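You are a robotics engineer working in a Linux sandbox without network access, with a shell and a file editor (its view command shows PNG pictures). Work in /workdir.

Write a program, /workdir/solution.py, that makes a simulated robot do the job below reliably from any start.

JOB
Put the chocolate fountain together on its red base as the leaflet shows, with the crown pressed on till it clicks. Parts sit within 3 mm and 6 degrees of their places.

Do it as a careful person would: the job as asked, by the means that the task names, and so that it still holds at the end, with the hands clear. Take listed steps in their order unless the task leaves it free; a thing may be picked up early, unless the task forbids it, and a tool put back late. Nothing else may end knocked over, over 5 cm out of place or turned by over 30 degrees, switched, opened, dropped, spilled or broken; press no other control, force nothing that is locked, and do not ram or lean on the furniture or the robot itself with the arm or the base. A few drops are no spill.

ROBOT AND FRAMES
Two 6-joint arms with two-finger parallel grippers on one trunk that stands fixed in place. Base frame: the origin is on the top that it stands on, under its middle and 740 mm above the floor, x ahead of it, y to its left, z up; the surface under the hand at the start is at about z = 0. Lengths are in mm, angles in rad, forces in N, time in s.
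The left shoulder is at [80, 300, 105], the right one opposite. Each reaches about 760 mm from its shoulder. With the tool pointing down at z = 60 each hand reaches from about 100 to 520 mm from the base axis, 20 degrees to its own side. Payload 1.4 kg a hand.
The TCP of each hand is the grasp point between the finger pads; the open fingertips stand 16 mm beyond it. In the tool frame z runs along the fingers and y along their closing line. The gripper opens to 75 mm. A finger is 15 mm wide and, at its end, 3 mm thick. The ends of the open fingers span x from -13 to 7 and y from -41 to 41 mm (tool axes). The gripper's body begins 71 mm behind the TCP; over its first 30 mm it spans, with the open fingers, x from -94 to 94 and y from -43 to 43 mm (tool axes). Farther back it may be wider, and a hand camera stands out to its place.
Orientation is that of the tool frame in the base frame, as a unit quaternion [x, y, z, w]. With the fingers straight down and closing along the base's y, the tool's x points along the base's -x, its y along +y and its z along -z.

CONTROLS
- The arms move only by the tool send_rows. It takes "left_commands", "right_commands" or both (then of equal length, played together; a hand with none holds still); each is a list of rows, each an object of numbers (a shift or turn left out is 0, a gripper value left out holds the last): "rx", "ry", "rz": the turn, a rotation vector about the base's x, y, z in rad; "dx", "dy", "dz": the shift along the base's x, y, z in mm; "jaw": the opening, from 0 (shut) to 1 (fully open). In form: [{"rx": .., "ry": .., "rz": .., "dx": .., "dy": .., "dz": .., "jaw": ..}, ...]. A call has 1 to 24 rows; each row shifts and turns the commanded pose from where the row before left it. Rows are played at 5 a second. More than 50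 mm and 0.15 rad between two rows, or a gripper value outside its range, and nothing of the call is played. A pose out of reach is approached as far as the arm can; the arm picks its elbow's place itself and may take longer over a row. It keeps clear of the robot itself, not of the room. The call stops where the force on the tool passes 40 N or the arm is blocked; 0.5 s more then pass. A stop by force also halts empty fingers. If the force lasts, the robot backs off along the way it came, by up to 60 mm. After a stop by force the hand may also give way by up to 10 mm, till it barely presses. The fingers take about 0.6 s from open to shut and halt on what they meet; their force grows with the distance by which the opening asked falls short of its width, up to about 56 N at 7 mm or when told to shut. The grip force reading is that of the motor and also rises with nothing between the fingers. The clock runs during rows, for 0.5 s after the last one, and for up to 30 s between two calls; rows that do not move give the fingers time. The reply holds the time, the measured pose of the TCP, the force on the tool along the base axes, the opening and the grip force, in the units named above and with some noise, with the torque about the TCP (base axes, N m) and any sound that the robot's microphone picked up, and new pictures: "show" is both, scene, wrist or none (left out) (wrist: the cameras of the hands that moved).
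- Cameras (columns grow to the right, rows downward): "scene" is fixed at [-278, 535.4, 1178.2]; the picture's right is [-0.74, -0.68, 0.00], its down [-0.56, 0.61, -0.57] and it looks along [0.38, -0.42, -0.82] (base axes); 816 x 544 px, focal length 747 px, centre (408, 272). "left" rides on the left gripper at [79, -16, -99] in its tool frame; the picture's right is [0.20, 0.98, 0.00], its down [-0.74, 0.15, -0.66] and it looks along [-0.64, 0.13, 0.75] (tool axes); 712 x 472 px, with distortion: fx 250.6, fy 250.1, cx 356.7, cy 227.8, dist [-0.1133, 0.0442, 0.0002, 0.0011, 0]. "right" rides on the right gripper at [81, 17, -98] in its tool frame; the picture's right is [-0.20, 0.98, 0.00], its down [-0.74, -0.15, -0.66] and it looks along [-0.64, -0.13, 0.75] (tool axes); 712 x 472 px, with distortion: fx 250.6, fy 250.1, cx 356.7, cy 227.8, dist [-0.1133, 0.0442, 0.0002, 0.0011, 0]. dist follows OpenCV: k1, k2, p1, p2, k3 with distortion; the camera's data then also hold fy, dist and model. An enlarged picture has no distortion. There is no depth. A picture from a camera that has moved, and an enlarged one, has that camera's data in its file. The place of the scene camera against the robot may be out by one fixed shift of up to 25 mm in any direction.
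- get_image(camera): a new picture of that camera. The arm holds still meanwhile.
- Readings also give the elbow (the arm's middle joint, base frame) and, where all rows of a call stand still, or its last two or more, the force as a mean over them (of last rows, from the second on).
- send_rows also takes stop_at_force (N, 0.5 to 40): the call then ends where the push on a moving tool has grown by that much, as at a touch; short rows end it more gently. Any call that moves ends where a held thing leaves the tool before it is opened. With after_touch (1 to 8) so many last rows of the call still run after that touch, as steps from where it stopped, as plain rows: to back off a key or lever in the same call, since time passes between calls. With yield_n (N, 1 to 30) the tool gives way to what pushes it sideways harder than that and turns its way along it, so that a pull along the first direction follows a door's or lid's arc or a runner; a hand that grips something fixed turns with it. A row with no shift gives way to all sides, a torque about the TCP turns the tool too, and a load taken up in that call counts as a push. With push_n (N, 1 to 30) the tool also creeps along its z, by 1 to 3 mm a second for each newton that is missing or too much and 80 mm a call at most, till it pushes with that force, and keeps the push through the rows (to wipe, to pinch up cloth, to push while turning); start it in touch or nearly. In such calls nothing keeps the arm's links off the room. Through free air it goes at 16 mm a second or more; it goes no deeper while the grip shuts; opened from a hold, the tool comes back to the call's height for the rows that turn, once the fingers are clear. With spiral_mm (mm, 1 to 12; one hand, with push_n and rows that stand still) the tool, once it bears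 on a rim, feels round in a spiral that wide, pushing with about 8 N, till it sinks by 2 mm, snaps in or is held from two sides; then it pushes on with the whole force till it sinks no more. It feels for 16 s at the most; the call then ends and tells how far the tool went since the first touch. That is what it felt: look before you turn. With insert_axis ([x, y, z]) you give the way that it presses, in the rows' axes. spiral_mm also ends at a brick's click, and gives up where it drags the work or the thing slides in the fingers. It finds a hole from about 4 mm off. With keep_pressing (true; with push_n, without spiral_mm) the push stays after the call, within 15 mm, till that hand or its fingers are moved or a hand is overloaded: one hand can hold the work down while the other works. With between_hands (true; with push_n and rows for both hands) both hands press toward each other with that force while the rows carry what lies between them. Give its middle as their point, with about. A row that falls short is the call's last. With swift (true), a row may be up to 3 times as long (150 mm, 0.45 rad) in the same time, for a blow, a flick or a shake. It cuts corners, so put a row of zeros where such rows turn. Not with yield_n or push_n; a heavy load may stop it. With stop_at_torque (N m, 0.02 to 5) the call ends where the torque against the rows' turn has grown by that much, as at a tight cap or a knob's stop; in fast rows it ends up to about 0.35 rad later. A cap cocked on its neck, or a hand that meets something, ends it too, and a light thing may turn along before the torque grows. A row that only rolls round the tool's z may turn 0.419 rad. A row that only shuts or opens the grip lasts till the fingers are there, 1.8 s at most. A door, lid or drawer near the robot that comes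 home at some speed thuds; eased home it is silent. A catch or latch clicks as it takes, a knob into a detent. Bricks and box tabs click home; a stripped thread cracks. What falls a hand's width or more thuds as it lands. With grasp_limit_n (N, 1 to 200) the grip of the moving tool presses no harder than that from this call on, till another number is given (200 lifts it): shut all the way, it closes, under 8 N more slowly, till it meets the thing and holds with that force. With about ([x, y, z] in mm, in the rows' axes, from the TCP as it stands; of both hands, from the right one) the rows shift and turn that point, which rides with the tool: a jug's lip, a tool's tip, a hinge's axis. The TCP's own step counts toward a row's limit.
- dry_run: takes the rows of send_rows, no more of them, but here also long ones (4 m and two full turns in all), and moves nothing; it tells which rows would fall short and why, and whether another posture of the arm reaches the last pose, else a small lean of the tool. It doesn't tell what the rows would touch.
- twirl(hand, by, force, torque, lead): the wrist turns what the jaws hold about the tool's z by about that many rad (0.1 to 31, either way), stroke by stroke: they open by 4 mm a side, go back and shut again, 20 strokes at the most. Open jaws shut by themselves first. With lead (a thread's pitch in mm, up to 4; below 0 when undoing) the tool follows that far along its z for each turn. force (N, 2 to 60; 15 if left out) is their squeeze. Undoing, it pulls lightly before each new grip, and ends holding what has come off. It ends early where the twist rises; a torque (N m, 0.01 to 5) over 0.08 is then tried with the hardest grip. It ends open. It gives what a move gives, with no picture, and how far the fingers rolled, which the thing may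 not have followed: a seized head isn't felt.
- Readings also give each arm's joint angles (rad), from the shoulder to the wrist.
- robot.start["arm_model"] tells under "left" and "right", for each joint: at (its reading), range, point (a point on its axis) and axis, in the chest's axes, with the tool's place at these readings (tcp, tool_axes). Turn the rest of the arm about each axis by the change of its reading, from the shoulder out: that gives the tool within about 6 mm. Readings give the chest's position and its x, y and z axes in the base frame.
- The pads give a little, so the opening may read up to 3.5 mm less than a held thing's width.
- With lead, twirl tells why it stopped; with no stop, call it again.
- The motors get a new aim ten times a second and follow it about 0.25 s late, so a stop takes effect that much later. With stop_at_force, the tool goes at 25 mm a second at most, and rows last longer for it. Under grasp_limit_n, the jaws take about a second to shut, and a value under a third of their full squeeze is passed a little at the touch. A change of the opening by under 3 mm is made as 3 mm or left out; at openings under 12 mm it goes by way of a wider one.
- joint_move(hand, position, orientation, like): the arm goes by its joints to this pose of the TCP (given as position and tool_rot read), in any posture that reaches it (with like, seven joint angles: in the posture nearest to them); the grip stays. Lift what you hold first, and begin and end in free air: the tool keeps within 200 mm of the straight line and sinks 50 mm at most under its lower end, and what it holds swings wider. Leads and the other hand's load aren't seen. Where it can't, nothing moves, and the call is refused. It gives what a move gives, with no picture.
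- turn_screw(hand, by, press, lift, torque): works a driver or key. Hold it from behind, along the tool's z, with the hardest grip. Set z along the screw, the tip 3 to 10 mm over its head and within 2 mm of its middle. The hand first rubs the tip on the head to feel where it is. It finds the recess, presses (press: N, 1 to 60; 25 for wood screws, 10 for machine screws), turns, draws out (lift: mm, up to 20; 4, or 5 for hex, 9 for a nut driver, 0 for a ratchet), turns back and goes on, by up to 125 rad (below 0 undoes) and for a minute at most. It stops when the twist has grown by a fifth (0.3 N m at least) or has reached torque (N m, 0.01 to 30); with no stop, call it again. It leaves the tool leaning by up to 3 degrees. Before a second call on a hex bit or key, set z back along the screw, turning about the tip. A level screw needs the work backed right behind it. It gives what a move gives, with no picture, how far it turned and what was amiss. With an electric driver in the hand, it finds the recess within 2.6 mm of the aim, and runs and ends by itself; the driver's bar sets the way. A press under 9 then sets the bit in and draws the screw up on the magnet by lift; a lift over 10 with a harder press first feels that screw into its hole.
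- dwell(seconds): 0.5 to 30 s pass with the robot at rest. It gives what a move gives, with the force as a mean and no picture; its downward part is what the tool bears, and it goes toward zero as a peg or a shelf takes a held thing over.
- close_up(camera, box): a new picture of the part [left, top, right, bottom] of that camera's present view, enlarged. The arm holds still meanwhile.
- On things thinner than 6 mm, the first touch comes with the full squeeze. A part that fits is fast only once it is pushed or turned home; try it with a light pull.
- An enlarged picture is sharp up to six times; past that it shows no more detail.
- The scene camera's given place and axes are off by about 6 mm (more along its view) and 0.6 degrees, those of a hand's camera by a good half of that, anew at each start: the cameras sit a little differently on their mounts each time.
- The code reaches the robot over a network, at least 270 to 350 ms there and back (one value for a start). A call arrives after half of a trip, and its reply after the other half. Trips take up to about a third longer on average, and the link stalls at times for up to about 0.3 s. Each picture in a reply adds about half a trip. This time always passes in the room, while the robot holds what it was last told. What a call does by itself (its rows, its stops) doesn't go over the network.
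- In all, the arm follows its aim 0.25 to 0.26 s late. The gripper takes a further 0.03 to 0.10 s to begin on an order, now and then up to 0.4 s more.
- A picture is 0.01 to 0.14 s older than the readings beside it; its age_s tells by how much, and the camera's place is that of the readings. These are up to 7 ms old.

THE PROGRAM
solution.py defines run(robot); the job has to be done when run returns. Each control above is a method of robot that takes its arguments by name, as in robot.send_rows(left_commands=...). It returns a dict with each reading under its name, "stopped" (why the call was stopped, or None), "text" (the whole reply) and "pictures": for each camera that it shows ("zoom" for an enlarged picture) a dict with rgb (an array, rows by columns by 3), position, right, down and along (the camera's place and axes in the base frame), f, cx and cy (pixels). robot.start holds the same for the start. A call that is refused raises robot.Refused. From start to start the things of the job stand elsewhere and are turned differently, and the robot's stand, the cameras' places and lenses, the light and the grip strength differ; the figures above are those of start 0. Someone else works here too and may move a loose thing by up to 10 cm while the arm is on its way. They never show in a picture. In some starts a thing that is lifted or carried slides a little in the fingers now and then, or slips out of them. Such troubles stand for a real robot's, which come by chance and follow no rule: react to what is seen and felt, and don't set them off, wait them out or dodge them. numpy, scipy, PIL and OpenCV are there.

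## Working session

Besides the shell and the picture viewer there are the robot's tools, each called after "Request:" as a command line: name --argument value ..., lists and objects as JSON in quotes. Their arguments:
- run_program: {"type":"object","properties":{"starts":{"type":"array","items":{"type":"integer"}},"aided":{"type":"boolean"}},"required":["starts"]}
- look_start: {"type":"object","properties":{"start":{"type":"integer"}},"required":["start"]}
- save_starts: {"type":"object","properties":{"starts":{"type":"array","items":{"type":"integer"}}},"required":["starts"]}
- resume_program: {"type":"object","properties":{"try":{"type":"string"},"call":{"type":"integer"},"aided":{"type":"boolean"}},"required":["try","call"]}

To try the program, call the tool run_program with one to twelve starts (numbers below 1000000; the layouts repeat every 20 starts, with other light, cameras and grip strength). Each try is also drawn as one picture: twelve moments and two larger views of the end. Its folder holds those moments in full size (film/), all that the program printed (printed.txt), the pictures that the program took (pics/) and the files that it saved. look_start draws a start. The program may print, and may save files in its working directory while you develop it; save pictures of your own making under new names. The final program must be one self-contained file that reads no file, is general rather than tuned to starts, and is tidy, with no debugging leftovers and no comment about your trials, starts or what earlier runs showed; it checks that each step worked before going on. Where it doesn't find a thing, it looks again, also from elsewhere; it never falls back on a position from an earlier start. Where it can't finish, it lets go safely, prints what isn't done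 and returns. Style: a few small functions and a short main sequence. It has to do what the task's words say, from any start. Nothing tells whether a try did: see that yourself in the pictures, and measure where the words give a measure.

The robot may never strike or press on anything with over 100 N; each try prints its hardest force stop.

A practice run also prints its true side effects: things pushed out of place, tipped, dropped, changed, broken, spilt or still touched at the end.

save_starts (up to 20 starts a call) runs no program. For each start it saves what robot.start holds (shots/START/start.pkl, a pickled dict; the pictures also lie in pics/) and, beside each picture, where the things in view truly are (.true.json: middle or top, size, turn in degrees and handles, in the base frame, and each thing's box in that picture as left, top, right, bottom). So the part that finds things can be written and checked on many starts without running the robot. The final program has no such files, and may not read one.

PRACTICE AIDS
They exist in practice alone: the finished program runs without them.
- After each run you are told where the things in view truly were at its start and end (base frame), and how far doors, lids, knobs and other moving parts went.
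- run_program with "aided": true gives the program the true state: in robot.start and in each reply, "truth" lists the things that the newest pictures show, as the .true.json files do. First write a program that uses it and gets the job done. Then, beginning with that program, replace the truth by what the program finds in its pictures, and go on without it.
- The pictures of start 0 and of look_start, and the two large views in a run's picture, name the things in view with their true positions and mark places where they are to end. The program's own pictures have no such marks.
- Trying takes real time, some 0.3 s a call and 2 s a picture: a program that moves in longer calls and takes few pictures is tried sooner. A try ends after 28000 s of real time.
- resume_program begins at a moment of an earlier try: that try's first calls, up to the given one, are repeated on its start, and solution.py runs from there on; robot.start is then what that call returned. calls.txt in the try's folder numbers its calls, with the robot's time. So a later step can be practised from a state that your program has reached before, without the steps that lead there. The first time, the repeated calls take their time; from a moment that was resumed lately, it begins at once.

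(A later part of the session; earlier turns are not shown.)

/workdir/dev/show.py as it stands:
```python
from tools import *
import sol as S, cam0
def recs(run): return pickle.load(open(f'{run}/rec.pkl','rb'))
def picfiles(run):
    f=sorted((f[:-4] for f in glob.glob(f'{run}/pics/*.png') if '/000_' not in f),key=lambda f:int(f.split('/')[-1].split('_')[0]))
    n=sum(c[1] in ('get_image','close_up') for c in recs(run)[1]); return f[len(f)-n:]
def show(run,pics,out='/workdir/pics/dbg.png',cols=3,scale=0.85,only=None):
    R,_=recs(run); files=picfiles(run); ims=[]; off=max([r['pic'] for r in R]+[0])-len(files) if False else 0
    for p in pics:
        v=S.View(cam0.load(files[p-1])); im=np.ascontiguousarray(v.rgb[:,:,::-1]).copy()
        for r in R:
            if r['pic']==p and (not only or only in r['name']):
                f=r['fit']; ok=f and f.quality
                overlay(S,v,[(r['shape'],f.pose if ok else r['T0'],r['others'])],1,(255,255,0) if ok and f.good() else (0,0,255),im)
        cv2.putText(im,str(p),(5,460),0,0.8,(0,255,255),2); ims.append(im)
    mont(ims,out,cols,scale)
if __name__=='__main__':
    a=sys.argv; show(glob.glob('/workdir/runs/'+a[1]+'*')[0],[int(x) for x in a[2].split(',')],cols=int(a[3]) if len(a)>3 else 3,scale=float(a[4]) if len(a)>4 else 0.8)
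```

```bash
cd /workdir/dev; wc -l p*.py sol.py; cat p6_job.py
```

```text
   267 p1_geom.py
   222 p2_view.py
   186 p3_arm.py
   256 p4_world.py
   203 p5_plan.py
   441 p6_job.py
  1575 sol.py
  3150 total


# ---------------------------------------------------------------- the job

# grip: height of the fingertips above the part's foot. standoff: (back, up) from where the hand comes in.
# hover, seat: heights of the foot on the carrier before lowering and at home.
# gates: where each narrow fit begins, as the foot's height on the carrier and the entering edge's on the part.
Job = namedtuple("Job", "part carrier grip width opening dips standoff hover gates seat")
FROM_ABOVE, FROM_BEHIND = (20, 75), (75, 10)
# Offsets (forward, aside) from the axis at which an entry is tried in turn.
ENTRIES = [(-0.4, 0), (-0.4, 0), (-1.2, 0), (0.5, 0), (-0.4, 0.8), (-0.4, -0.8), (-1.9, 0), (0, 0),
           (-1.2, 1.1), (-1.2, -1.1), (1.1, 0), (0.4, 1.1), (0.4, -1.1), (-0.6, 0)]
# Bearing, reach, height and dip from which a hand looks over the table.
OUTLOOKS = [(0, 185, 220, 69), (45, 185, 220, 69), (45, 220, 265, 56), (0, 220, 265, 56), (-35, 185, 220, 69),
            (-35, 220, 265, 56), (22, 250, 245, 66), (70, 200, 245, 62), (-60, 200, 245, 62), (20, 300, 280, 56)]


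def leaflet():
    """The base, and the steps of the leaflet in their order."""
    base, tower = Part("base", BASE, floor=0.0), Part("tower", TOWER)
    return base, [
        Job(Part("basin", BASIN), base, 6, 33.4, 62, (42, 39), FROM_ABOVE, 142, [(90, 0)], 70),
        Job(Part("auger", AUGER), base, 78, 23, 52, (36, 31), FROM_BEHIND, 155, [(108, 0)], 90),
        Job(tower, base, 80, 32, 62, (29, 25, 20), FROM_BEHIND, 280, [(179, 65), (89.5, 0)], 74),
        Job(Part("large tier", LARGE), tower, 27, 41, 70, (33,), FROM_ABOVE, 218, [(172, 18)], 47),
        Job(Part("first sleeve", SLEEVE), tower, 19, 41, 66, (37,), FROM_ABOVE, 218, [(190, 0)], 81),
        Job(Part("middle tier", MIDDLE), tower, 26, 41, 70, (37, 34), FROM_ABOVE, 218, [(172, 18)], 93),
        Job(Part("second sleeve", SLEEVE), tower, 16, 41, 66, (41, 38), FROM_ABOVE, 218, [(190, 0)], 127),
        Job(Part("small tier", SMALL), tower, 26, 41, 70, (37, 34), FROM_ABOVE, 218, [(172, 18)], 139),
        Job(Part("crown", CROWN), tower, 21, 54, 75, (52, 47, 42, 37), FROM_ABOVE, 218, [(190, 0)], 175)]


def wake(world):
    """Lift both hands above the parts, and find from its own fingers where each camera sits."""
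    for arm in world.arms:
        arm.follow(line(arm.hand, frame(hold(0.0, 45 * DEG), arm.hand[:3, 3] + [10, 0, 170])))
    for arm in world.arms:
        for bearing in (0, -20, 20, -40):
            travel(world, arm, outlook(arm, bearing, 220, 265, 56))
            fingers = Fingers(arm.opening).outline(None, 10)[0]
            if world.measure(arm, world.picture(arm, moved(arm.hand, fingers)), None):
                break


def outlooks(world):
    """Take the free hands from one outlook to the next, and give the picture from each."""
    for some, arm in product((OUTLOOKS[:2], OUTLOOKS[2:5], OUTLOOKS[5:]), world.arms):
        for where in some if not arm.load else []:
            with suppress(Trouble):
                park(world, arm.other)
                travel(world, arm, outlook(arm, *where))
            yield arm, world.picture(arm)


def survey(world):
    """Look round until every part's place is known, or no outlook is left."""
    for arm, view in outlooks(world) if world.missing() else []:
        world.forget_absent(arm, view, world.observe(arm, view))
        world.discover(arm, view)
        if not world.missing():
            return


def span(part, low, high, radius=None):
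    """Points round a stretch of a part's axis, in the base frame."""
    radius = radius or part.shape.radius
    return moved(part.place, np.array([[radius * np.cos(a), radius * np.sin(a), z]
                                       for z in (low, high) for a in np.arange(8) * np.pi / 4]))


def sight(world, arm, part, points=None):
    """Measure in a new picture; the part is sought a little wider if it isn't where expected. True if it is seen."""
    view = world.picture(arm, points)
    seen = world.observe(arm, view)
    if points is None:
        world.forget_absent(arm, view, [part, *seen])
    sigma = spread(6, 8, 5, part.shape.loose_yaw) if part.holder or part.carrier else spread(10, 1, 0.5)
    return part in seen or bool(world.measure(arm, view, part, sigma))


def sees_stack(world, arm, view):
    fits = world.observe(arm, view)
    return sum(fits[part].support for part in world.stack() if part in fits) > 30 or world.find_stack(arm, view)


def take(world, job, grasp):
    """Close in on a part, looking at each stage, and grip it."""
    part, arm = job.part, grasp.arm

    def stage(share):
        return backed(gripping(job, part.pose, grasp.take_yaw, grasp.dip), *(share * np.array(job.standoff)))

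    def give_up(why):
        arm.jaws(job.opening)
        arm.follow(line(arm.hand, retreat))
        raise Trouble(why)

    park(world, arm.other)
    arm.jaws(job.opening)
    travel(world, arm, stage(1))
    for share in (1, 0.4, 0):
        arm.settle(stage(share), FINGERTIP, 4 if share else 1.5, tries=3)
        world.shake(part, spread(1.5, 0.1, 0.1, 0.1))
        retreat = stage(1)
        if not sight(world, arm, part, None if share == 1 else span(part, 0, job.grip + 30)):
            world.forget(part)
            give_up(f"the {part.name} is not where it was")
    arm.settle(stage(0), FINGERTIP, 0.8)
    if np.linalg.norm(arm.miss(stage(0), FINGERTIP)[:3]) > 5:
        give_up(f"the hand does not get to the {part.name}")
    arm.jaws(0)
    if abs(arm.opening - job.width) > 7:
        if part.carrier is None:
            world.forget(part)
        give_up(f"the fingers missed the {part.name}")
    part.origin = part.origin if part.carrier else part.pose
    world.put(part, inv(arm.hand) @ part.pose, spread(1.5, 1, 1.5, part.shape.loose_yaw / 3), holder=arm)
    arm.load, arm.least_opening = part, arm.opening - 6


def check_hold(world, job):
    """See how the part sits in the fingers."""
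    part = job.part
    world.shake(part, spread(0.7, 2, 1.5, part.shape.loose_yaw / 10))
    if not any(sight(world, part.holder, part, points) for points in (span(part, -20, job.grip + 25), None)):
        raise Trouble(f"the {part.name} is not seen in the fingers")


class Fitting:
    """Brings a held part down its carrier's axis, while the other hand's camera watches from the side."""

    def __init__(self, world, job, arm, dip, yaw):
        self.world, self.job, self.arm, self.yaw, self.axes = world, job, arm, yaw, hold(yaw, dip)
        self.ahead = np.cross(self.axes[:, 1], UP)
        self.eyes, self.free, self.bias, self.lead = [arm], [self.push], np.zeros(3), 0.0

    def pose(self, height):
        """The tool pose that has the part's foot at that height on the axis."""
        held, carrier = self.job.part.pose, self.job.carrier.pose
        R = turn(np.cross(self.axes @ held[:3, 2], carrier[:3, 2])) @ self.axes
        return frame(R, raised(carrier, height)[:3, 3] + self.bias - R @ held[:3, 3])

    @property
    def point(self):
        """The middle of the edge that enters next, in the tool frame."""
        return raised(self.job.part.pose, self.lead)[:3, 3]

    @property
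    def height(self):
        return (inv(self.job.carrier.pose) @ self.job.part.place)[2, 3]

    @property
    def near_axis(self):
        return np.linalg.norm((inv(self.job.carrier.pose) @ self.job.part.place)[:2, 3]) < 15

    @property
    def miss(self):
        return self.arm.miss(self.pose(self.height), self.point)

    @property
    def push(self):
        """The force read in the direction in which a blocked part pushes the hand: up, and back along the fingers."""
        return self.arm.force @ unit(UP - 0.5 * self.ahead)

    def approach(self):
        """Lift the part and carry it over its carrier, anew if the fountain turns out to have been moved."""
        world, job, arm = self.world, self.job, self.arm
        arm.shove(np.r_[40 * UP, 0, 0, 0], pace=4)
        check_hold(world, job)
        for _ in range(3):
            expected = world.base.pose
            park(world, arm.other)
            travel(world, arm, self.pose(job.hover), short=job.standoff[0])
            world.shake(world.base, spread(1.5, 0.1, 0.1))
            world.shake(job.carrier, spread(0.1, 0.1, 0.3 * (job.carrier is not world.base)))
            check_hold(world, job)
            self.come_over()
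            if not self.watch():
                any(sees_stack(world, *look) for look in outlooks(world))
            elif np.linalg.norm((world.base.pose - expected)[:3, 3]) < 20:
                return
        raise Trouble("the fountain is not to be seen")

    def come_over(self):
        """From just short of the carrier, bring the part to its full height and only then over the axis."""
        arm, over = self.arm, self.pose(self.job.hover)
        for goal in (backed(arm.hand, 0, max((over - arm.hand)[2, 3], 0)), over):
            if not arm.reaches(line(arm.hand, goal)):
                raise Trouble(f"the {self.job.part.name} can't be lifted over the {self.job.carrier.name}")
            arm.settle(goal, self.point, 3, tries=3)

    def watch(self):
        """Bring the other hand to where its camera sees the joint from the side. Tells whether the fountain is seen."""
        world, watcher = self.world, self.arm.other
        self.eyes = [self.arm]
        watcher.jaws(75)
        for place in side_views(world, watcher, raised(self.job.carrier.pose, self.job.gates[-1][0])[:3, 3], self.yaw):
            with suppress(Trouble):
                travel(world, watcher, place)
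                self.eyes.append(watcher)
                break
        return any(sees_stack(world, eye, world.picture(eye)) for eye in self.eyes[::-1])

    def look(self):
        """Measure the part against its carrier. Returns how far that shifted it sideways."""
        world, job, height, before = self.world, self.job, self.height, self.miss
        world.shake(job.part, spread(0.5, 1, 0.8, job.part.shape.loose_yaw / 10))
        points = np.vstack([span(job.part, 0, min(job.part.shape.height, 110)),
                            span(job.carrier, height - 55, height, 25)])
        seen = {eye: sight(world, eye, job.part, points) for eye in self.eyes}
        if not seen[self.arm]:
            check_hold(world, job)
        return np.linalg.norm((self.miss - before)[:2])

    def align(self, height):
        """Hold the part at a height, and correct by sight till it is on the axis."""
        for _ in range(3):
            self.arm.settle(self.pose(height), self.point, 1.2, tries=3)
            if self.look() < 1.1:
                break
        self.arm.settle(self.pose(height), self.point, 0.6, tries=6)

    def step(self, down, slack):
        """Command a step down the axis, steering out what the hand is off by more than slack."""
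        height, miss = self.height, self.miss
        steer = miss * [0.5, 0.5, 0, 0.3, 0.3, 0.3]
        steer[:2] *= max(0, 1 - slack / (np.linalg.norm(miss[:2]) + 1e-6))
        onward = self.arm.miss(self.pose(height - down), self.point) - miss
        return self.arm.shove(onward + steer, self.point, max(abs(down) / 2.5, 1.7))

    def lower(self, end, step, slack, limit=9):
        """Go down step by step to a height (True), or till the part lags behind or pushes back (False)."""
        owed = 0.0
        for _ in range(60):
            height = self.height
            if height < end + 0.8:
                return True
            down = np.clip(height - end, 1.6, step)
            if self.step(down, slack):
                break
            gained = height - self.height
            if self.height > self.job.gates[0][0] - 1 or gained > 8:
                self.free.append(self.push)
            owed = 0 if gained > 0.5 * down else owed + down - gained
            if owed > 6 or self.push - np.median(self.free[-5:]) > limit * (1 if gained < 0.7 * down else 1.6):
                break
        return False

    def descend(self, end, step, slack, limit=9):
        """Get down to about a height; where the part binds on the way, ease off, look, and straighten it."""
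        for _ in range(4):
            if self.lower(end, step, slack, limit) or self.height < end + 3:
                return True
            self.arm.shove(np.r_[6 * UP, 0, 0, 0])
            self.look()
            self.arm.settle(self.pose(self.height), self.point, 0.8, tries=3)
        return False

    def check_below(self):
        """Make sure that the part put on last is still in its place, if a camera has that place in view."""
        world, below = self.world, self.world.stack()[-1]
        eyes = [eye for eye in self.eyes[::-1] if world.share_in_view(eye, below) > 0.12]
        views = ((eye, world.picture(eye, span(below, 0, below.shape.height))) for eye in eyes)
        below.in_place = not eyes or any(below in world.observe(*view) for view in views)
        if not below.in_place:
            raise Trouble(f"the {below.name} is no longer seen in its place")

    def thread(self, gate, lead):
        """Get the part's next edge past the start of a narrow fit, trying round about if sight is not enough.

        A blocked wrist gives way forward, so on the base, which stands firm, the tries begin behind the axis."""
        arm, self.lead = self.arm, lead
        if not self.descend(gate + 7, 12, 0.3):
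            raise Trouble(f"something is in the way of the {self.job.part.name}")
        for forward, aside in ENTRIES:
            forward -= 0.7 * (self.job.carrier is self.world.base)
            self.bias = forward * self.ahead + aside * np.cross(UP, self.ahead)
            self.align(gate + 5)
            start = arm.aim
            through = self.lower(gate + 0.5, 2.2, 0.2) and self.lower(gate - 4, 1.6, 0.2, 5)
            self.bias = np.zeros(3)
            if through and self.lower(gate - 9, 2.5, 0.3, 7):
                self.look()
                if self.height < gate - 5 and np.linalg.norm(self.miss[3:]) < 5 * DEG:
                    return
            arm.shove(twist_between(arm.aim, start) + np.r_[6 * UP, 0, 0, 0], pace=3)
        raise Trouble(f"the {self.job.part.name} does not go on")

    def sink(self, end):
        """Lower the threaded part to a height, the last stretch gently."""
        if self.descend(self.job.seat + 8, 10, 0.6):
            self.descend(end, 3, 0.6, 6)

    def centre(self):
        """Take the push off the seated part, which has bent the wrist forward, and bring it back onto the axis."""
        self.arm.settle(self.pose(max(self.height, self.job.seat) + 1), self.point, 0.6, tries=4)

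    def press(self):
        """Push the part straight down, harder and harder, until it clicks; then ease the push off."""
        arm, start, touch = self.arm, self.arm.aim, self.pose(self.height)
        for force in np.arange(0, 35, 2.5):
            miss = arm.miss(touch, self.point) + arm.giving(-UNSEEN_FLEX * force * UP, self.point)
            twist = arm.giving(-2.5 * UP, self.point) + miss * [0.7, 0.7, 0, 0.5, 0.5, 0.5]
            if arm.shove(twist, self.point, 3):
                return
            if self.job.part.clicked or np.linalg.norm(arm.force) > 34:
                break
        arm.shove(twist_between(arm.aim, start), pace=3)

    def withdraw(self):
        """Raise the part along the axis till it is free of its carrier."""
        self.bias = np.zeros(3)
        for _ in range(30):
            if not self.near_axis or self.height > self.job.hover - 10 or self.step(-10, 0.6):
                break


def put_on(fitting):
    """Thread the held part on and bring it to its seat."""
    job = fitting.job
    if fitting.near_axis:
        fitting.watch()
    else:
        fitting.approach()
    fitting.look()
    fitting.arm.settle(fitting.pose(fitting.height), fitting.point, 1.5, tries=2)
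    for gate, lead in job.gates:
        if fitting.height > gate - 5:
            fitting.check_below()
            fitting.thread(gate, lead)
    if job.part.shape is CROWN:
        fitting.sink(job.seat + 3)
        fitting.press()
    else:
        fitting.sink(job.seat)
    fitting.centre()


def let_go(job, arm, way):
    """Open the fingers and draw the hand back and up."""
    arm.load = None
    arm.jaws(job.opening)
    arm.follow(line(arm.hand, backed(arm.hand, *way)), pace=10)


def leave(fitting):
    """Let go, and see where on its carrier the part has come to rest, if it has."""
    world, job, part = fitting.world, fitting.job, fitting.job.part
    heights = [job.seat, fitting.height][:1 + (fitting.height > job.seat + 8)] if fitting.near_axis else []
    axes = upright(part.place, 0)[:3, :3]
    let_go(job, fitting.arm, (50, 14) if heights and part.shape is not BASIN else job.standoff)
    for height in heights:
        seat = frame(axes, raised(job.carrier.pose, height)[:3, 3])
        world.put(part, seat, spread(0.5, 3, 1.2, part.shape.loose_yaw / 2), carrier=job.carrier)
        if any([sight(world, eye, part, span(part, -25, min(part.shape.height, 120))) for eye in fitting.eyes[::-1]]):
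            return
    world.forget(part)


def put_back(fitting, grasp):
    """Set the held part down where it was taken from or, with no way there, on whatever is under it."""
    world, job, part, arm = fitting.world, fitting.job, fitting.job.part, fitting.arm
    spot = Part("spot", part.shape, pose=upright(part.origin, part.origin[2, 3]))
    down = Fitting(world, job._replace(carrier=spot, gates=[(8, 0)]), arm, grasp.dip, grasp.take_yaw)
    try:
        fitting.withdraw()
        park(world, arm.other)
        travel(world, arm, down.pose(40))
        arm.settle(down.pose(30), down.point, 1.5)
    except Trouble:
        spot.pose, down.axes = upright(part.place, part.floor), arm.hand[:3, :3]
    if down.lower(8, 10, 0.6):
        down.lower(0, 2.5, 0.6, 5)
    world.put(part, upright(part.place, spot.pose[2, 3]), spread(3, 1, 0.2, part.shape.loose_yaw))
    let_go(job, arm, job.standoff)


def seated(job):
    part = job.part
    if part.carrier is None:
        return False
    sits = inv(job.carrier.pose) @ part.pose
    snapped = part.clicked or part.shape is not CROWN
    straight = sits[2, 2] > np.cos(5 * DEG)
    return snapped and straight and abs(sits[2, 3] - job.seat) < 2.5 and np.linalg.norm(sits[:2, 3]) < 3


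def attempt(world, job, tried):
    """Take a part and put it on. Whatever happens, the hand is empty afterwards."""
    survey(world)
    for part in (world.base, job.part):
        if part.pose is None:
            part.leniency += 0.05
            raise Trouble(f"the {part.name} is not to be found")
    grasp = choose_grasp(world, job, tried)
    tried.append(grasp)
    take(world, job, grasp)
    fitting = Fitting(world, job, grasp.arm, grasp.dip, grasp.give_yaw)
    try:
        put_on(fitting)
    except Slipped as trouble:
        print(trouble)
    except (Trouble, world.robot.Refused):
        put_back(fitting, grasp)
        raise
    leave(fitting)


def assemble(world, job):
    """Do one step of the leaflet, going on from wherever a mishap leaves the part. Tells whether it is done."""
    tried = []
    for _ in range(6):
        try:
            attempt(world, job, tried)
        except (Trouble, world.robot.Refused) as trouble:
            print(trouble)
            if job.part.holder:
                let_go(job, job.part.holder, job.standoff)
                world.forget(job.part)
        job.part.in_place = seated(job)
        if job.part.in_place:
            for part in world.stack():
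                part.covered |= part.shape is AUGER and job.part.shape is TOWER
            return True
    return False


def run(robot):
    base, jobs = leaflet()
    world = World(robot, [base] + [job.part for job in jobs])
    try:
        wake(world)
        for job in jobs:
            if not assemble(world, job):
                break
        for arm in world.arms:
            park(world, arm)
    except (Trouble, robot.Refused) as trouble:
        print(trouble)
    undone = [job.part.name for job in jobs if not job.part.in_place]
    print("Not in place: " + ", ".join(undone) if undone else "The fountain is put together.")
```

```bash
cd /workdir/dev; cat p3_arm.py
```

```text
# ---------------------------------------------------------------- arms

JOINTS = [0, 1, 3, 4, 5, 6]
STIFFNESS = np.array([2e5, 2e5, 2e5, 1e4, 1e4, 1e4])  # N mm per rad
UNSEEN_FLEX = 0.2  # the give that the readings don't show, as a share of the give that they do


class Chain:
    """An arm's kinematics in the base frame, for many postures at once."""

    def __init__(self, model, chest):
        self.rest, self.limits = np.array(model["at"])[JOINTS], np.array(model["range"])[JOINTS]
        self.points = moved(chest, np.array(model["point"])[JOINTS])
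        self.axes = spun(chest, unit(np.array(model["axis"])[JOINTS]))
        self.tool = chest @ frame(Rotation.from_matrix(np.transpose(model["tool_axes"])).as_matrix(), model["tcp"])
        self.foot = self.points[0] * [1, 1, 0]

    def forward(self, q):
        """Tool pose, and each joint's point and axis."""
        T, points, axes = frame(p=np.zeros(q.shape[:-1] + (3,))), [], []
        for k, (point, axis) in enumerate(zip(self.points, self.axes)):
            points.append(moved(T, point[None])[..., 0, :])
            axes.append(spun(T, axis[None])[..., 0, :])
            R = turn((q[..., k:k + 1] - self.rest[k]) * axis)
            T = T @ frame(R, point - R @ point)
        return T @ self.tool, np.stack(points, -2), np.stack(axes, -2)

    def jacobian(self, q, about=None):
        T, points, axes = self.forward(q)
        about = T[..., None, :3, 3] if about is None else about
        return T, np.swapaxes(np.concatenate([np.cross(axes, about - points), axes], -1), -1, -2)

    def wrist(self, T):
        """Where the wrist is from the first joint's axis, on which the arm's bearing would be undefined."""
        return (T[..., :3, 3] - 185 * T[..., :3, 2] - self.foot)[..., :2]

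    def solve(self, T):
        """Joint angles for tool poses, and by how much they miss."""
        wrist = self.wrist(T)
        q = np.zeros(T.shape[:-2] + (6,)) + [0, 0.2, 1.6, 0.3, np.pi / 2, 0]
        q[..., 0] = self.rest[0] + self.axes[0, 2] * np.arctan2(wrist[..., 1], wrist[..., 0])
        scale = np.array([1, 1, 1, 200, 200, 200])
        for _ in range(30):
            here, J = self.jacobian(q)
            miss, J = twist_between(here, T) * scale, J * scale[:, None]
            Jt = np.swapaxes(J, -1, -2)
            step = np.linalg.solve(Jt @ J + 30 * np.eye(6), Jt @ miss[..., None])[..., 0]
            step /= np.maximum(1, np.abs(step).max(-1, keepdims=True) / 0.45)
            q, last = np.clip(q + step, *self.limits.T), q
            if np.abs(q - last).max() < 2e-4:
                break
        return q, np.linalg.norm(miss, axis=-1)

    def room(self, q):
        """How far postures are from the joints' ends, from full stretch and from self-contact; 200 mm count as 1."""
        T, points, _ = self.forward(q)
        hand = moved(T, np.array([[81, -16 * np.sign(self.foot[1]), -113], [-12, 51, -76], [-12, -51, -76]]))
        own = [(self.foot + [0, -85, 10], self.foot + [0, 85, 10], 72), (self.foot, self.points[0], 88),
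               (points[..., 1, :], points[..., 2, :], 70)]
        gap = np.min([from_segment(hand, a, b).min(-1) - radius for a, b, radius in own], 0)
        upper, fore, whole = (np.linalg.norm(points[..., a, :] - points[..., b, :], axis=-1)
                              for a, b in ((1, 2), (2, 3), (1, 3)))
        gap = np.min([gap, np.linalg.norm(self.wrist(T), axis=-1) - 40, 1.5 * (upper + fore - whole - 3)], 0)
        low, high = self.limits.T
        return np.min([gap / 200, (q - low).min(-1), (high - q).min(-1)], 0)


class Arm:
    """One arm: its readings, its commanded pose, and the errors that turn readings into true poses."""

    def __init__(self, robot, side, index):
        start = robot.start
        self.robot, self.side, self.index, self.other = robot, side, index, None
        self.chain = Chain(start["arm_model"][side], frame(np.transpose(start["chest axes"]), start["chest position"]))
        self.offsets, self.shift, self.travelled = np.zeros(6), np.zeros(3), np.zeros(6)
        self.load, self.least_opening = None, 0.0
        self.q = np.array(start[side + "_joint angles"])[JOINTS]
        self.read(start)
        self.aim, self.lens = self.reading, View(start["pictures"][side])
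        self.cast = colour_cast(self.lens.rgb)
        self.mount = inv(self.reading) @ self.lens.given

    def read(self, reply):
        side = self.side
        q = np.array(reply[side + "_joint angles"])[JOINTS]
        self.travelled += np.abs(q - self.q)
        self.q, self.opening = q, reply[side + "_opening"]
        self.reading = frame(Rotation.from_quat(reply[side + "_tool_rot"]).as_matrix(), reply[side + "_position"])
        self.force = np.array(reply[side + "_wrist_force"])
        if self.load and any(sound in str(reply.get("heard")) for sound in ("snap", "click")):
            self.load.clicked = True

    def read_both(self, reply):
        """An arm goes on settling after its own call, so every reply counts for both."""
        self.read(reply)
        self.other.read(reply)

    def correction(self, q):
        """What turns a read tool pose into the true one, at these read joint angles."""
        return frame(p=self.shift) @ self.chain.forward(q + self.offsets)[0] @ inv(self.chain.forward(q)[0])

    @property
    def hand(self):
        return self.correction(self.q) @ self.reading

    @property
    def camera(self):
        return self.hand @ self.mount

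    def postures(self, poses):
        """True joint angles for true tool poses, and the room that the arm has left there."""
        q, miss = self.chain.solve(frame(p=-self.shift) @ poses)
        return q, np.where(miss < 1, self.chain.room(q - self.offsets), -miss / 100)

    def as_read(self, poses):
        return inv(self.correction(self.postures(poses)[0] - self.offsets)) @ poses

    def commands(self, aims, **jaw):
        """The rows that lead from the present command through these read poses."""
        steps = twist_between(np.array([self.aim, *aims[:-1]]), np.array(aims)).tolist()
        rows = [dict(zip(("dx", "dy", "dz", "rx", "ry", "rz"), step), **jaw) for step in steps]
        return {self.side + "_commands": rows}

    def reaches(self, poses):
        """Whether the robot itself finds a way of true tool poses to be within reach."""
        some = poses[np.linspace(0, len(poses) - 1, 24).round().astype(int)]
        return "fall short" not in self.robot.dry_run(**self.commands(self.as_read(some)))["text"]

    def play(self, aims, rest=1, **jaw):
        """Command these read poses, one per row. Returns why the arm stopped short of them, if it did."""
        aims = [*aims] + [aims[-1] if len(aims) else self.aim] * rest
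        for first in range(0, len(aims), 24):
            batch = aims[first:first + 24]
            reply = self.robot.send_rows(**self.commands(batch, **jaw))
            stopped = reply["stopped"] or ("out of reach" if "out of reach" in reply["text"] else None)
            self.read_both(reply)
            if stopped:
                self.read_both(self.robot.dwell(seconds=1))
            self.aim = self.reading if stopped else batch[-1]
            if self.load and self.opening < self.least_opening:
                raise Slipped(f"the {self.load.name} slipped out of the fingers")
            if stopped and ("blocked" not in stopped or np.linalg.norm((batch[-1] - self.reading)[:3, 3]) > 12):
                return stopped

    def follow(self, poses, pace=28.0):
        """Move through true tool poses that lie close together, easing in and out."""
        way = np.concatenate([self.aim[None], self.as_read(poses)])
        steps = twist_between(way[:-1], way[1:])
        cost = np.maximum(np.linalg.norm(steps[:, :3], axis=1) / pace, np.linalg.norm(steps[:, 3:], axis=1) / 0.09)
        clock = np.concatenate([[0], np.cumsum(cost + 1e-6)])
        t = np.linspace(0, 1, int(1.25 * clock[-1]) + 3)[1:]
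        at = np.interp(t - 0.04 * np.sin(2 * np.pi * t), clock / clock[-1], np.arange(len(way)))
        k = np.minimum(at.astype(int), len(steps) - 1)
        return self.play(nudged(way[k], steps[k] * (at - k)[:, None]))

    def miss(self, pose, point):
        """The twist, about a point that rides with the tool, from the read pose to a true pose."""
        at = frame(p=point)
        return twist_between(self.reading @ at, self.as_read(pose[None])[0] @ at)

    def giving(self, force, point):
        """The twist by which the command has to lead, for a point that rides with the tool to push with a force."""
        J = self.chain.jacobian(self.q, (self.reading @ frame(p=point))[:3, 3])[1]
        return J @ (force @ J[:3] / STIFFNESS)

    def shove(self, twist, point=np.zeros(3), pace=6.0):
        """Shift the command by a twist about a point that rides with the tool."""
        at = frame(p=point)
        count = int(max(np.linalg.norm(twist[:3]) / pace, np.linalg.norm(twist[3:]) / 0.04)) + 1
        return self.play(line(self.aim @ at, nudged(self.aim @ at, twist), count) @ inv(at))

    def settle(self, pose, point, within, tries=8):
        """Go to a near pose, adding to the command what friction and sag leave over."""
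        added = np.zeros(6)
        for k in range(tries):
            miss = self.miss(pose, point)
            sizes = np.array([np.linalg.norm(miss[:2]), abs(miss[2]) - 1, np.linalg.norm(miss[3:]) / DEG - 0.2])
            twist = miss * np.repeat(np.where(sizes > 2.5, 1, 0.75) * (sizes > 0.6 * within), [2, 1, 3])
            added += twist * (k > 0)
            if sizes.max() < within or np.linalg.norm(added[:3]) > 10 or self.shove(twist, point, 5 + sizes.max() / 5):
                break

    def jaws(self, opening):
        if abs(opening - self.opening) > 2:
            self.play([], rest=4, jaw=opening / 75)
```

```bash
cd /workdir/dev; cat t_press.py; ls ../runs | grep ^030; cat wrapper.py; cat brief.sh
```

```text
from show import *
import re,sys
def story(run,verbose=True):
    R,C=recs(run); log=open(run+'/log.txt').read()
    m=re.findall(r"\[(\d+)\] MARK \('(\w+)', 'crown', '(\w+)', (-?\d+)",log)
    if not m: return
    side,yaw=m[0][2],np.radians(int(m[0][3])); at={x[1]:int(x[0]) for x in m}; H=S.turn(-yaw*S.UP); base=None; by={c[0]:c for c in C}
    for c in C:
        for x in c[3].get('truth') or []:
            if x['name'].endswith(' base'): base=np.array(x['centre'])
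    p0=None; out=[]
    for n in range(at['threaded'],at['left']+1):
        c=by[n]
        if c[1]!='send_rows': continue
        t={k:np.array(x['centre']) for x in c[3]['truth'] for k in('crown','tower','basin') if k in x['name'] and 'tray' not in x['name']}
        rows=c[2].get(side+'_commands'); 
        if not rows: continue
        d=H@[sum(r[a] for r in rows) for a in('dx','dy','dz')]; p=np.array(c[3][side+'_position']); p0=p if p0 is None else p0
        out.append(f"{n} {'/'.join(k for k,v in at.items() if v==n):8s} cmd {d.round(1)} read {(H@(p-p0)).round(1)} F {(H@c[3][side+'_wrist_force']).round(0)} crown {(H@(t['crown']-base)).round(0)} tower {(H@(t['tower']-base))[:2].round(0)} {c[3].get('heard') or ''}")
    print(run[-12:]); print('\n'.join(out))
np.set_printoptions(precision=1,suppress=True)
for r in sys.argv[1:]: story('/workdir/runs/'+r)
030_start840
030_start841
030_start842
030_start843
030_start844
030_start845
030_start846
030_start847
030_start853
030_start855
030_start856
030_start859
import sys; sys.path.insert(0,'/workdir/dev')
import harness
def run(robot): harness.go(robot)
#!/bin/bash
# brief.sh RUNDIR : short story of a run
awk '/aligned/{n++} /^\[[0-9]+\] (LEFT)/{print $0, "entries", n; n=0; next} /^\[[0-9]+\] +(FORGET|PRINT|PUTBACK|STOPPED|TEXT|FINDSTACK|NO side|plan|PRESS)/{print} /FOUND/{if(f)print} /plan/{f=1} /Traceback|Error/{print}' $1/log.txt | cut -c1-${2:-150}
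```

```bash
cd /workdir/dev; cat harness.py; cat t_mark.py
```

```text
"""dev wrapper: logs calls, fits and snapshots"""
import sys, pickle, time, traceback, os, copy
sys.path.insert(0,'/workdir/dev')
import numpy as np
import sol as S
np.set_printoptions(precision=1,suppress=True,linewidth=220)
LOG=open('log.txt','w'); REC=[]; CALLS=[]; ST=dict(call=0,pic=0,t=0.0)
def say(*a): print(f"[{ST['call']}]",*a,file=LOG,flush=True)
class Spy:
    def __init__(s,r): s._r=r; s.start=r.start; s.Refused=r.Refused
    def __getattr__(s,n):
        f=getattr(s._r,n)
        def g(**k):
            ST['call']+=1; r=f(**k); ST['pic']+=len(r.get('pictures') or {})
            CALLS.append((ST['call'],n,k,{a:b for a,b in r.items() if a!='pictures'}))
            if ST['call']==1: say(list(r))
            if r.get('stopped'): say('STOPPED',r['stopped'])
            for l in r.get('text','').split('\n'):
                if any(w in l.lower() for w in ('out of reach','sound','click','thud','heard','slip','left the')): say('TEXT',l)
            return r
        return g
    def __getstate__(s): return {}
    def __setstate__(s,d): s.__dict__['_r']=None
def desc(f): return 'None' if not f or not f.quality else f'q{f.quality:.2f} n{f.support:.0f} t{f.tint:.2f} s{f.surprise:.0f} sh{f.share:.2f}'
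def wrap(o,n,before=None,after=None):
    f=getattr(o,n)
    def g(*a,**k):
        c=before(*a,**k) if before else None
        r=f(*a,**k)
        if after: after(r,c,*a,**k)
        return r
    setattr(o,n,g)
def sc(t): return np.asarray(t)*[1,1,1,57.3,57.3,57.3]
def b_fit(W,arm,view,part):
    T,_,cov=W.expect(arm,part); return dict(pic=ST['pic'],call=ST['call'],name=part.name if part else 'fingers',shape=part.shape if part else S.Fingers(arm.opening),T0=T,cov=cov,others=W.blockers(arm,part),cam=arm.camera,held=bool(part and part.holder),side=arm.side,q=arm.q,mount=arm.mount)
def a_fit(f,c,W,arm,view,part):
    c['fit']=f; REC.append(c)
    if f and f.quality:
        d=S.twist_between(c['T0'],f.pose); R=arm.camera[:3,:3]; h=S.unit(R[:,2]*[1,1,0]); B=np.array([h,np.cross(S.UP,h),S.UP])@R
        say(f"    fit p{ST['pic']} {arm.side[0]} {c['name']}{'*' if c['held'] else ''} {desc(f)} {'ok' if f.good(getattr(c['shape'],'faint',0.3)) else 'BAD'} d",sc(np.r_[B@d[:3],B@d[3:]]),'sd',np.sqrt(np.diag(B@c['cov'][:3,:3]@B.T)),'at',(arm.camera@f.pose)[:3,3])
wrap(S.World,'fit',b_fit,a_fit)
TR=dict(t=None)
def truth_of(part):
    t=None
    for c in CALLS[::-1][:1]: t=c[3].get('truth')
    if not t: return ''
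    key=[k for k in ('base','basin','auger','large','middle','small','sleeve','crown','tower') if k in part.name][0]
    c=[x for x in t if key in x['name'] and 'tray' not in x['name']]
    if not c: return ''
    x=min(c,key=lambda x:np.linalg.norm(np.array(x['centre'])-part.place[:3,3]))
    return f"{key} {x['centre']} z{x['foot_top_z'][0]:.0f} t{x['tilt']}"
def rel(F):
    T=S.inv(F.job.carrier.pose)@F.job.part.place; p=S.inv(F.job.carrier.pose)@F.arm.hand@np.append(F.point,1)
    B=(S.turn(-F.yaw*S.UP)@F.job.carrier.pose[:3,:3])[:2,:2]; H=S.turn(-F.yaw*S.UP)
    l=S.twist_between(F.arm.aim,F.arm.reading)
    return f"h {T[2,3]:.1f} off {B@p[:2]} tilt {B@T[:2,2]*57.3} lag {H@l[:3]} F {H@F.arm.force}"
wrap(S.Fitting,'lower',None,lambda r,c,F,*a:say('  lowered',a,r,rel(F)))
wrap(S.Fitting,'align',None,lambda r,c,F,*a:say('  aligned',a,F.bias if F.bias.any() else '',rel(F)))
wrap(S.Fitting,'look',lambda F:rel(F).split(' lag')[0],lambda r,c,F:say('  look',c,'->',rel(F).split(' lag')[0],truth_of(F.job.part),truth_of(F.job.carrier)))
wrap(S.Arm,'giving',lambda a,f,p:say('     giving',f[2],'F',a.force) if abs(f[2]) in (2.5,5) else None)
wrap(S.Fitting,'step',None,lambda r,c,F,*a:say('     step',rel(F)))
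wrap(S.Fitting,'press',None,lambda r,c,F,*a:say('  PRESS',r,rel(F)))
def a_side(r,c,W,arm,target,across):
    if r is None: say('  NO side view'); return
    e=(r@arm.mount)[:3,3]; d=target-e; say('  side view',arm.side,e,'far %.0f angle %.0f'%(np.hypot(*d[:2]),(np.arctan2(d[1],d[0])-across)*57.3))
_sv=S.side_views
def side_views(W,arm,target,across):
    n=0
    for r in _sv(W,arm,target,across): n+=1; a_side(r,None,W,arm,target,across); yield r
    say('  NO side view',n)
S.side_views=side_views
wrap(S.Arm,'reaches',None,lambda r,c,arm,poses: None if r else say('PRINT dry run refuses',arm.side,poses[-1][:3,3],CALLS[-1][3]['text'][:200].split('(',1)[-1]))
wrap(S.Arm,'jaws',None,lambda r,c,arm,*a,**k: say('  jaws',arm.side,a,'->',arm.opening,CALLS[-1][3].get(arm.side+'_grip_force')))
wrap(S,'choose_grasp',None,lambda r,c,W,job,*a: say('plan',job.part.name,r[0].side,np.array(r[1:])*57.3,job.part.pose[:3,3]))
wrap(S,'travel',None,lambda r,c,W,arm,goal,*a,**k: say('  travelled',arm.side,goal[:3,3],'miss',(arm.hand-goal)[:3,3]))
def a_letgo(r,c,F):
    job=F.job
    if job.part.pose is None: say('LEFT',job.part.name,'lost'); return
    T=S.inv(job.carrier.pose)@job.part.pose; say('LEFT',job.part.name,S.seated(job),'rel',T[:3,3],'tilt',T[:2,2]*57.3,'world',job.part.pose[:3,3],job.part.pose[:2,2]*57.3)
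wrap(S,'leave',None,a_letgo)
wrap(S.Fitting,'watch',None,lambda r,c,F:None if r else say('PRINT watch failed'))
wrap(S,'take',None,lambda r,c,W,job,g: say('TAKE',job.part.name,g.arm.opening,job.part.pose[:3,3],job.part.place[:2,2]*57.3))
wrap(S,'check_hold',None,lambda r,c,W,job: say(' HOLD',job.part.holder.opening,job.part.pose[:3,3],job.part.place[:3,3],job.part.place[:2,2]*57.3))
wrap(S,'put_back',lambda *a:say('PUTBACK'))
wrap(S.World,'forget',lambda W,p:say('FORGET',p.name,p.place[:3,3] if p.pose is not None else None))
wrap(S.World,'find_stack',None,lambda r,c,W,*a:say('FINDSTACK',r,W.base.pose[:3,3]))
wrap(S.World,'confirm',lambda W,*a:W.missing(),lambda r,c,W,*a:[say('FOUND',p.name,p.pose[:3,3],p.pose[:2,2]*57.3) for p in c if p.pose is not None])
KEYS=('basin','auger','large','middle','small','sleeve','crown','tower')
def mark(tag,F):
    t=CALLS[-1][3].get('truth')
    if not t or F.job.carrier.name=='spot': return
    base=[x for x in t if x['name'].endswith(' base')]
    if base: ST['base']=np.array(base[0]['centre'])
    if 'base' not in ST: return
    H=S.turn(-F.yaw*S.UP); out={}
    for x in t:
        if 'tray' in x['name']: continue
        d=np.array(x['centre'])-ST['base']
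        for k in KEYS:
            if k in x['name'] and np.hypot(*d[:2])<15: out[k+('1' if k=='sleeve' and d[2]<120 else '')]=(*(H@d)[:2].round(1).tolist(),x['tilt'])
    say('MARK',repr((tag,F.job.part.name,F.arm.side,round(F.yaw*57.3),out)))
wrap(S.Fitting,'sink',lambda F,e:mark('threaded',F),lambda r,c,F,e:mark('sunk',F))
wrap(S.Fitting,'lower',None,lambda r,c,F,end,*a:mark('near',F) if end==F.job.seat+8 and a[0]==10 else None)
for n in ('centre','press'):
    if hasattr(S.Fitting,n): wrap(S.Fitting,n,None,lambda r,c,F,n=n:(mark('centred' if n=='centre' else 'pressed',F),say('  '+n,rel(F))))
wrap(S,'leave',None,lambda r,c,F:mark('left',F))
def loud(*a): say('PRINT',*a); print(f"[{ST['call']}]",*a)
S.print=loud
def snap(tag,*objs):
    pickle.dump((ST['call'],objs),open(f'snap_{tag}.pkl','wb')); say('SNAP',tag)
def b_assemble(W,job): snap(W.parts.index(job.part),W,ST['jobs'])
wrap(S,'assemble',b_assemble)
def a_leaflet(r,c): ST['jobs']=r[1]
wrap(S,'leaflet',None,a_leaflet)
SHAPES={n:getattr(S,n) for n in 'BASE BASIN AUGER TOWER SLEEVE CROWN LARGE MIDDLE SMALL'.split()}
def restore(path,robot):
    call,objs=pickle.load(open(path,'rb')); W=objs[0]; W.robot=robot
    for a,o in zip(W.arms,W.arms[::-1]): a.robot=robot; a.other=o; a.cast=S.colour_cast(a.lens.rgb)
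    base,jobs=S.leaflet()
    W.base=W.parts[0]
    for p in W.parts: p.__dict__.setdefault('clicked',False); p.__dict__.setdefault('in_place',p.carrier is not None); p.__dict__.setdefault('origin',None); p.__dict__.setdefault('leniency',0.0); p.__dict__.setdefault('lean',0.1)
    for p,n in zip(W.parts,[base]+[j.part for j in jobs]): p.shape=n.shape
    jobs=[j._replace(part=W.parts[k+1],carrier=W.parts[0] if j.carrier is base else W.parts[3]) for k,j in enumerate(jobs)]
    ST['jobs']=jobs; ST['call']=call
    return W,jobs,objs[2:]
def go(robot,main=None):
    t=time.time(); c=time.process_time()
    try: (main or S.run)(Spy(robot))
    except Exception as e:
        say(traceback.format_exc()); print('FAILED',repr(e)[:200])
    finally:
        pickle.dump((REC,CALLS),open('rec.pkl','wb')); print('real',round(time.time()-t),'cpu',round(time.process_time()-c),'pics',ST['pic'])
import glob,re,sys,numpy as np,collections
np.set_printoptions(precision=2,suppress=True,linewidth=200)
KEY=dict(basin='basin',auger='auger',tower='tower',crown='crown')|{'large tier':'large','middle tier':'middle','small tier':'small','first sleeve':'sleeve1','second sleeve':'sleeve'}
D=collections.defaultdict(list); worst={}
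for f in sorted(glob.glob(f'../runs/{sys.argv[1]}_start*/log.txt')):
    last={}
    for l in open(f):
        if ' MARK ' in l:
            tag,name,side,yaw,o=eval(l.split('MARK ',1)[1])
            for who in ('basin','tower',KEY[name]):
                if who in o: D[name,tag,'own' if who==KEY[name] else who].append(o[who])
            if tag=='left': last.update(o)
    print(f.split('/')[2],' '.join(f"{k} {np.hypot(*v[:2]):.1f}" for k,v in last.items()))
for name in ['basin','auger','tower','large tier','first sleeve','middle tier','second sleeve','small tier','crown']:
    for who in ('own','tower'):
        s=''
        for tag in ('threaded','near','sunk','pressed','centred','left'):
            v=np.array(D.get((name,tag,who),[]))
            if len(v): s+=f" | {tag} {v[:,0].mean():+.1f}±{v[:,0].std():.1f},{v[:,1].mean():+.1f}±{v[:,1].std():.1f}"
        if s: print(f'{name:13s} {who:5s}',s)
```

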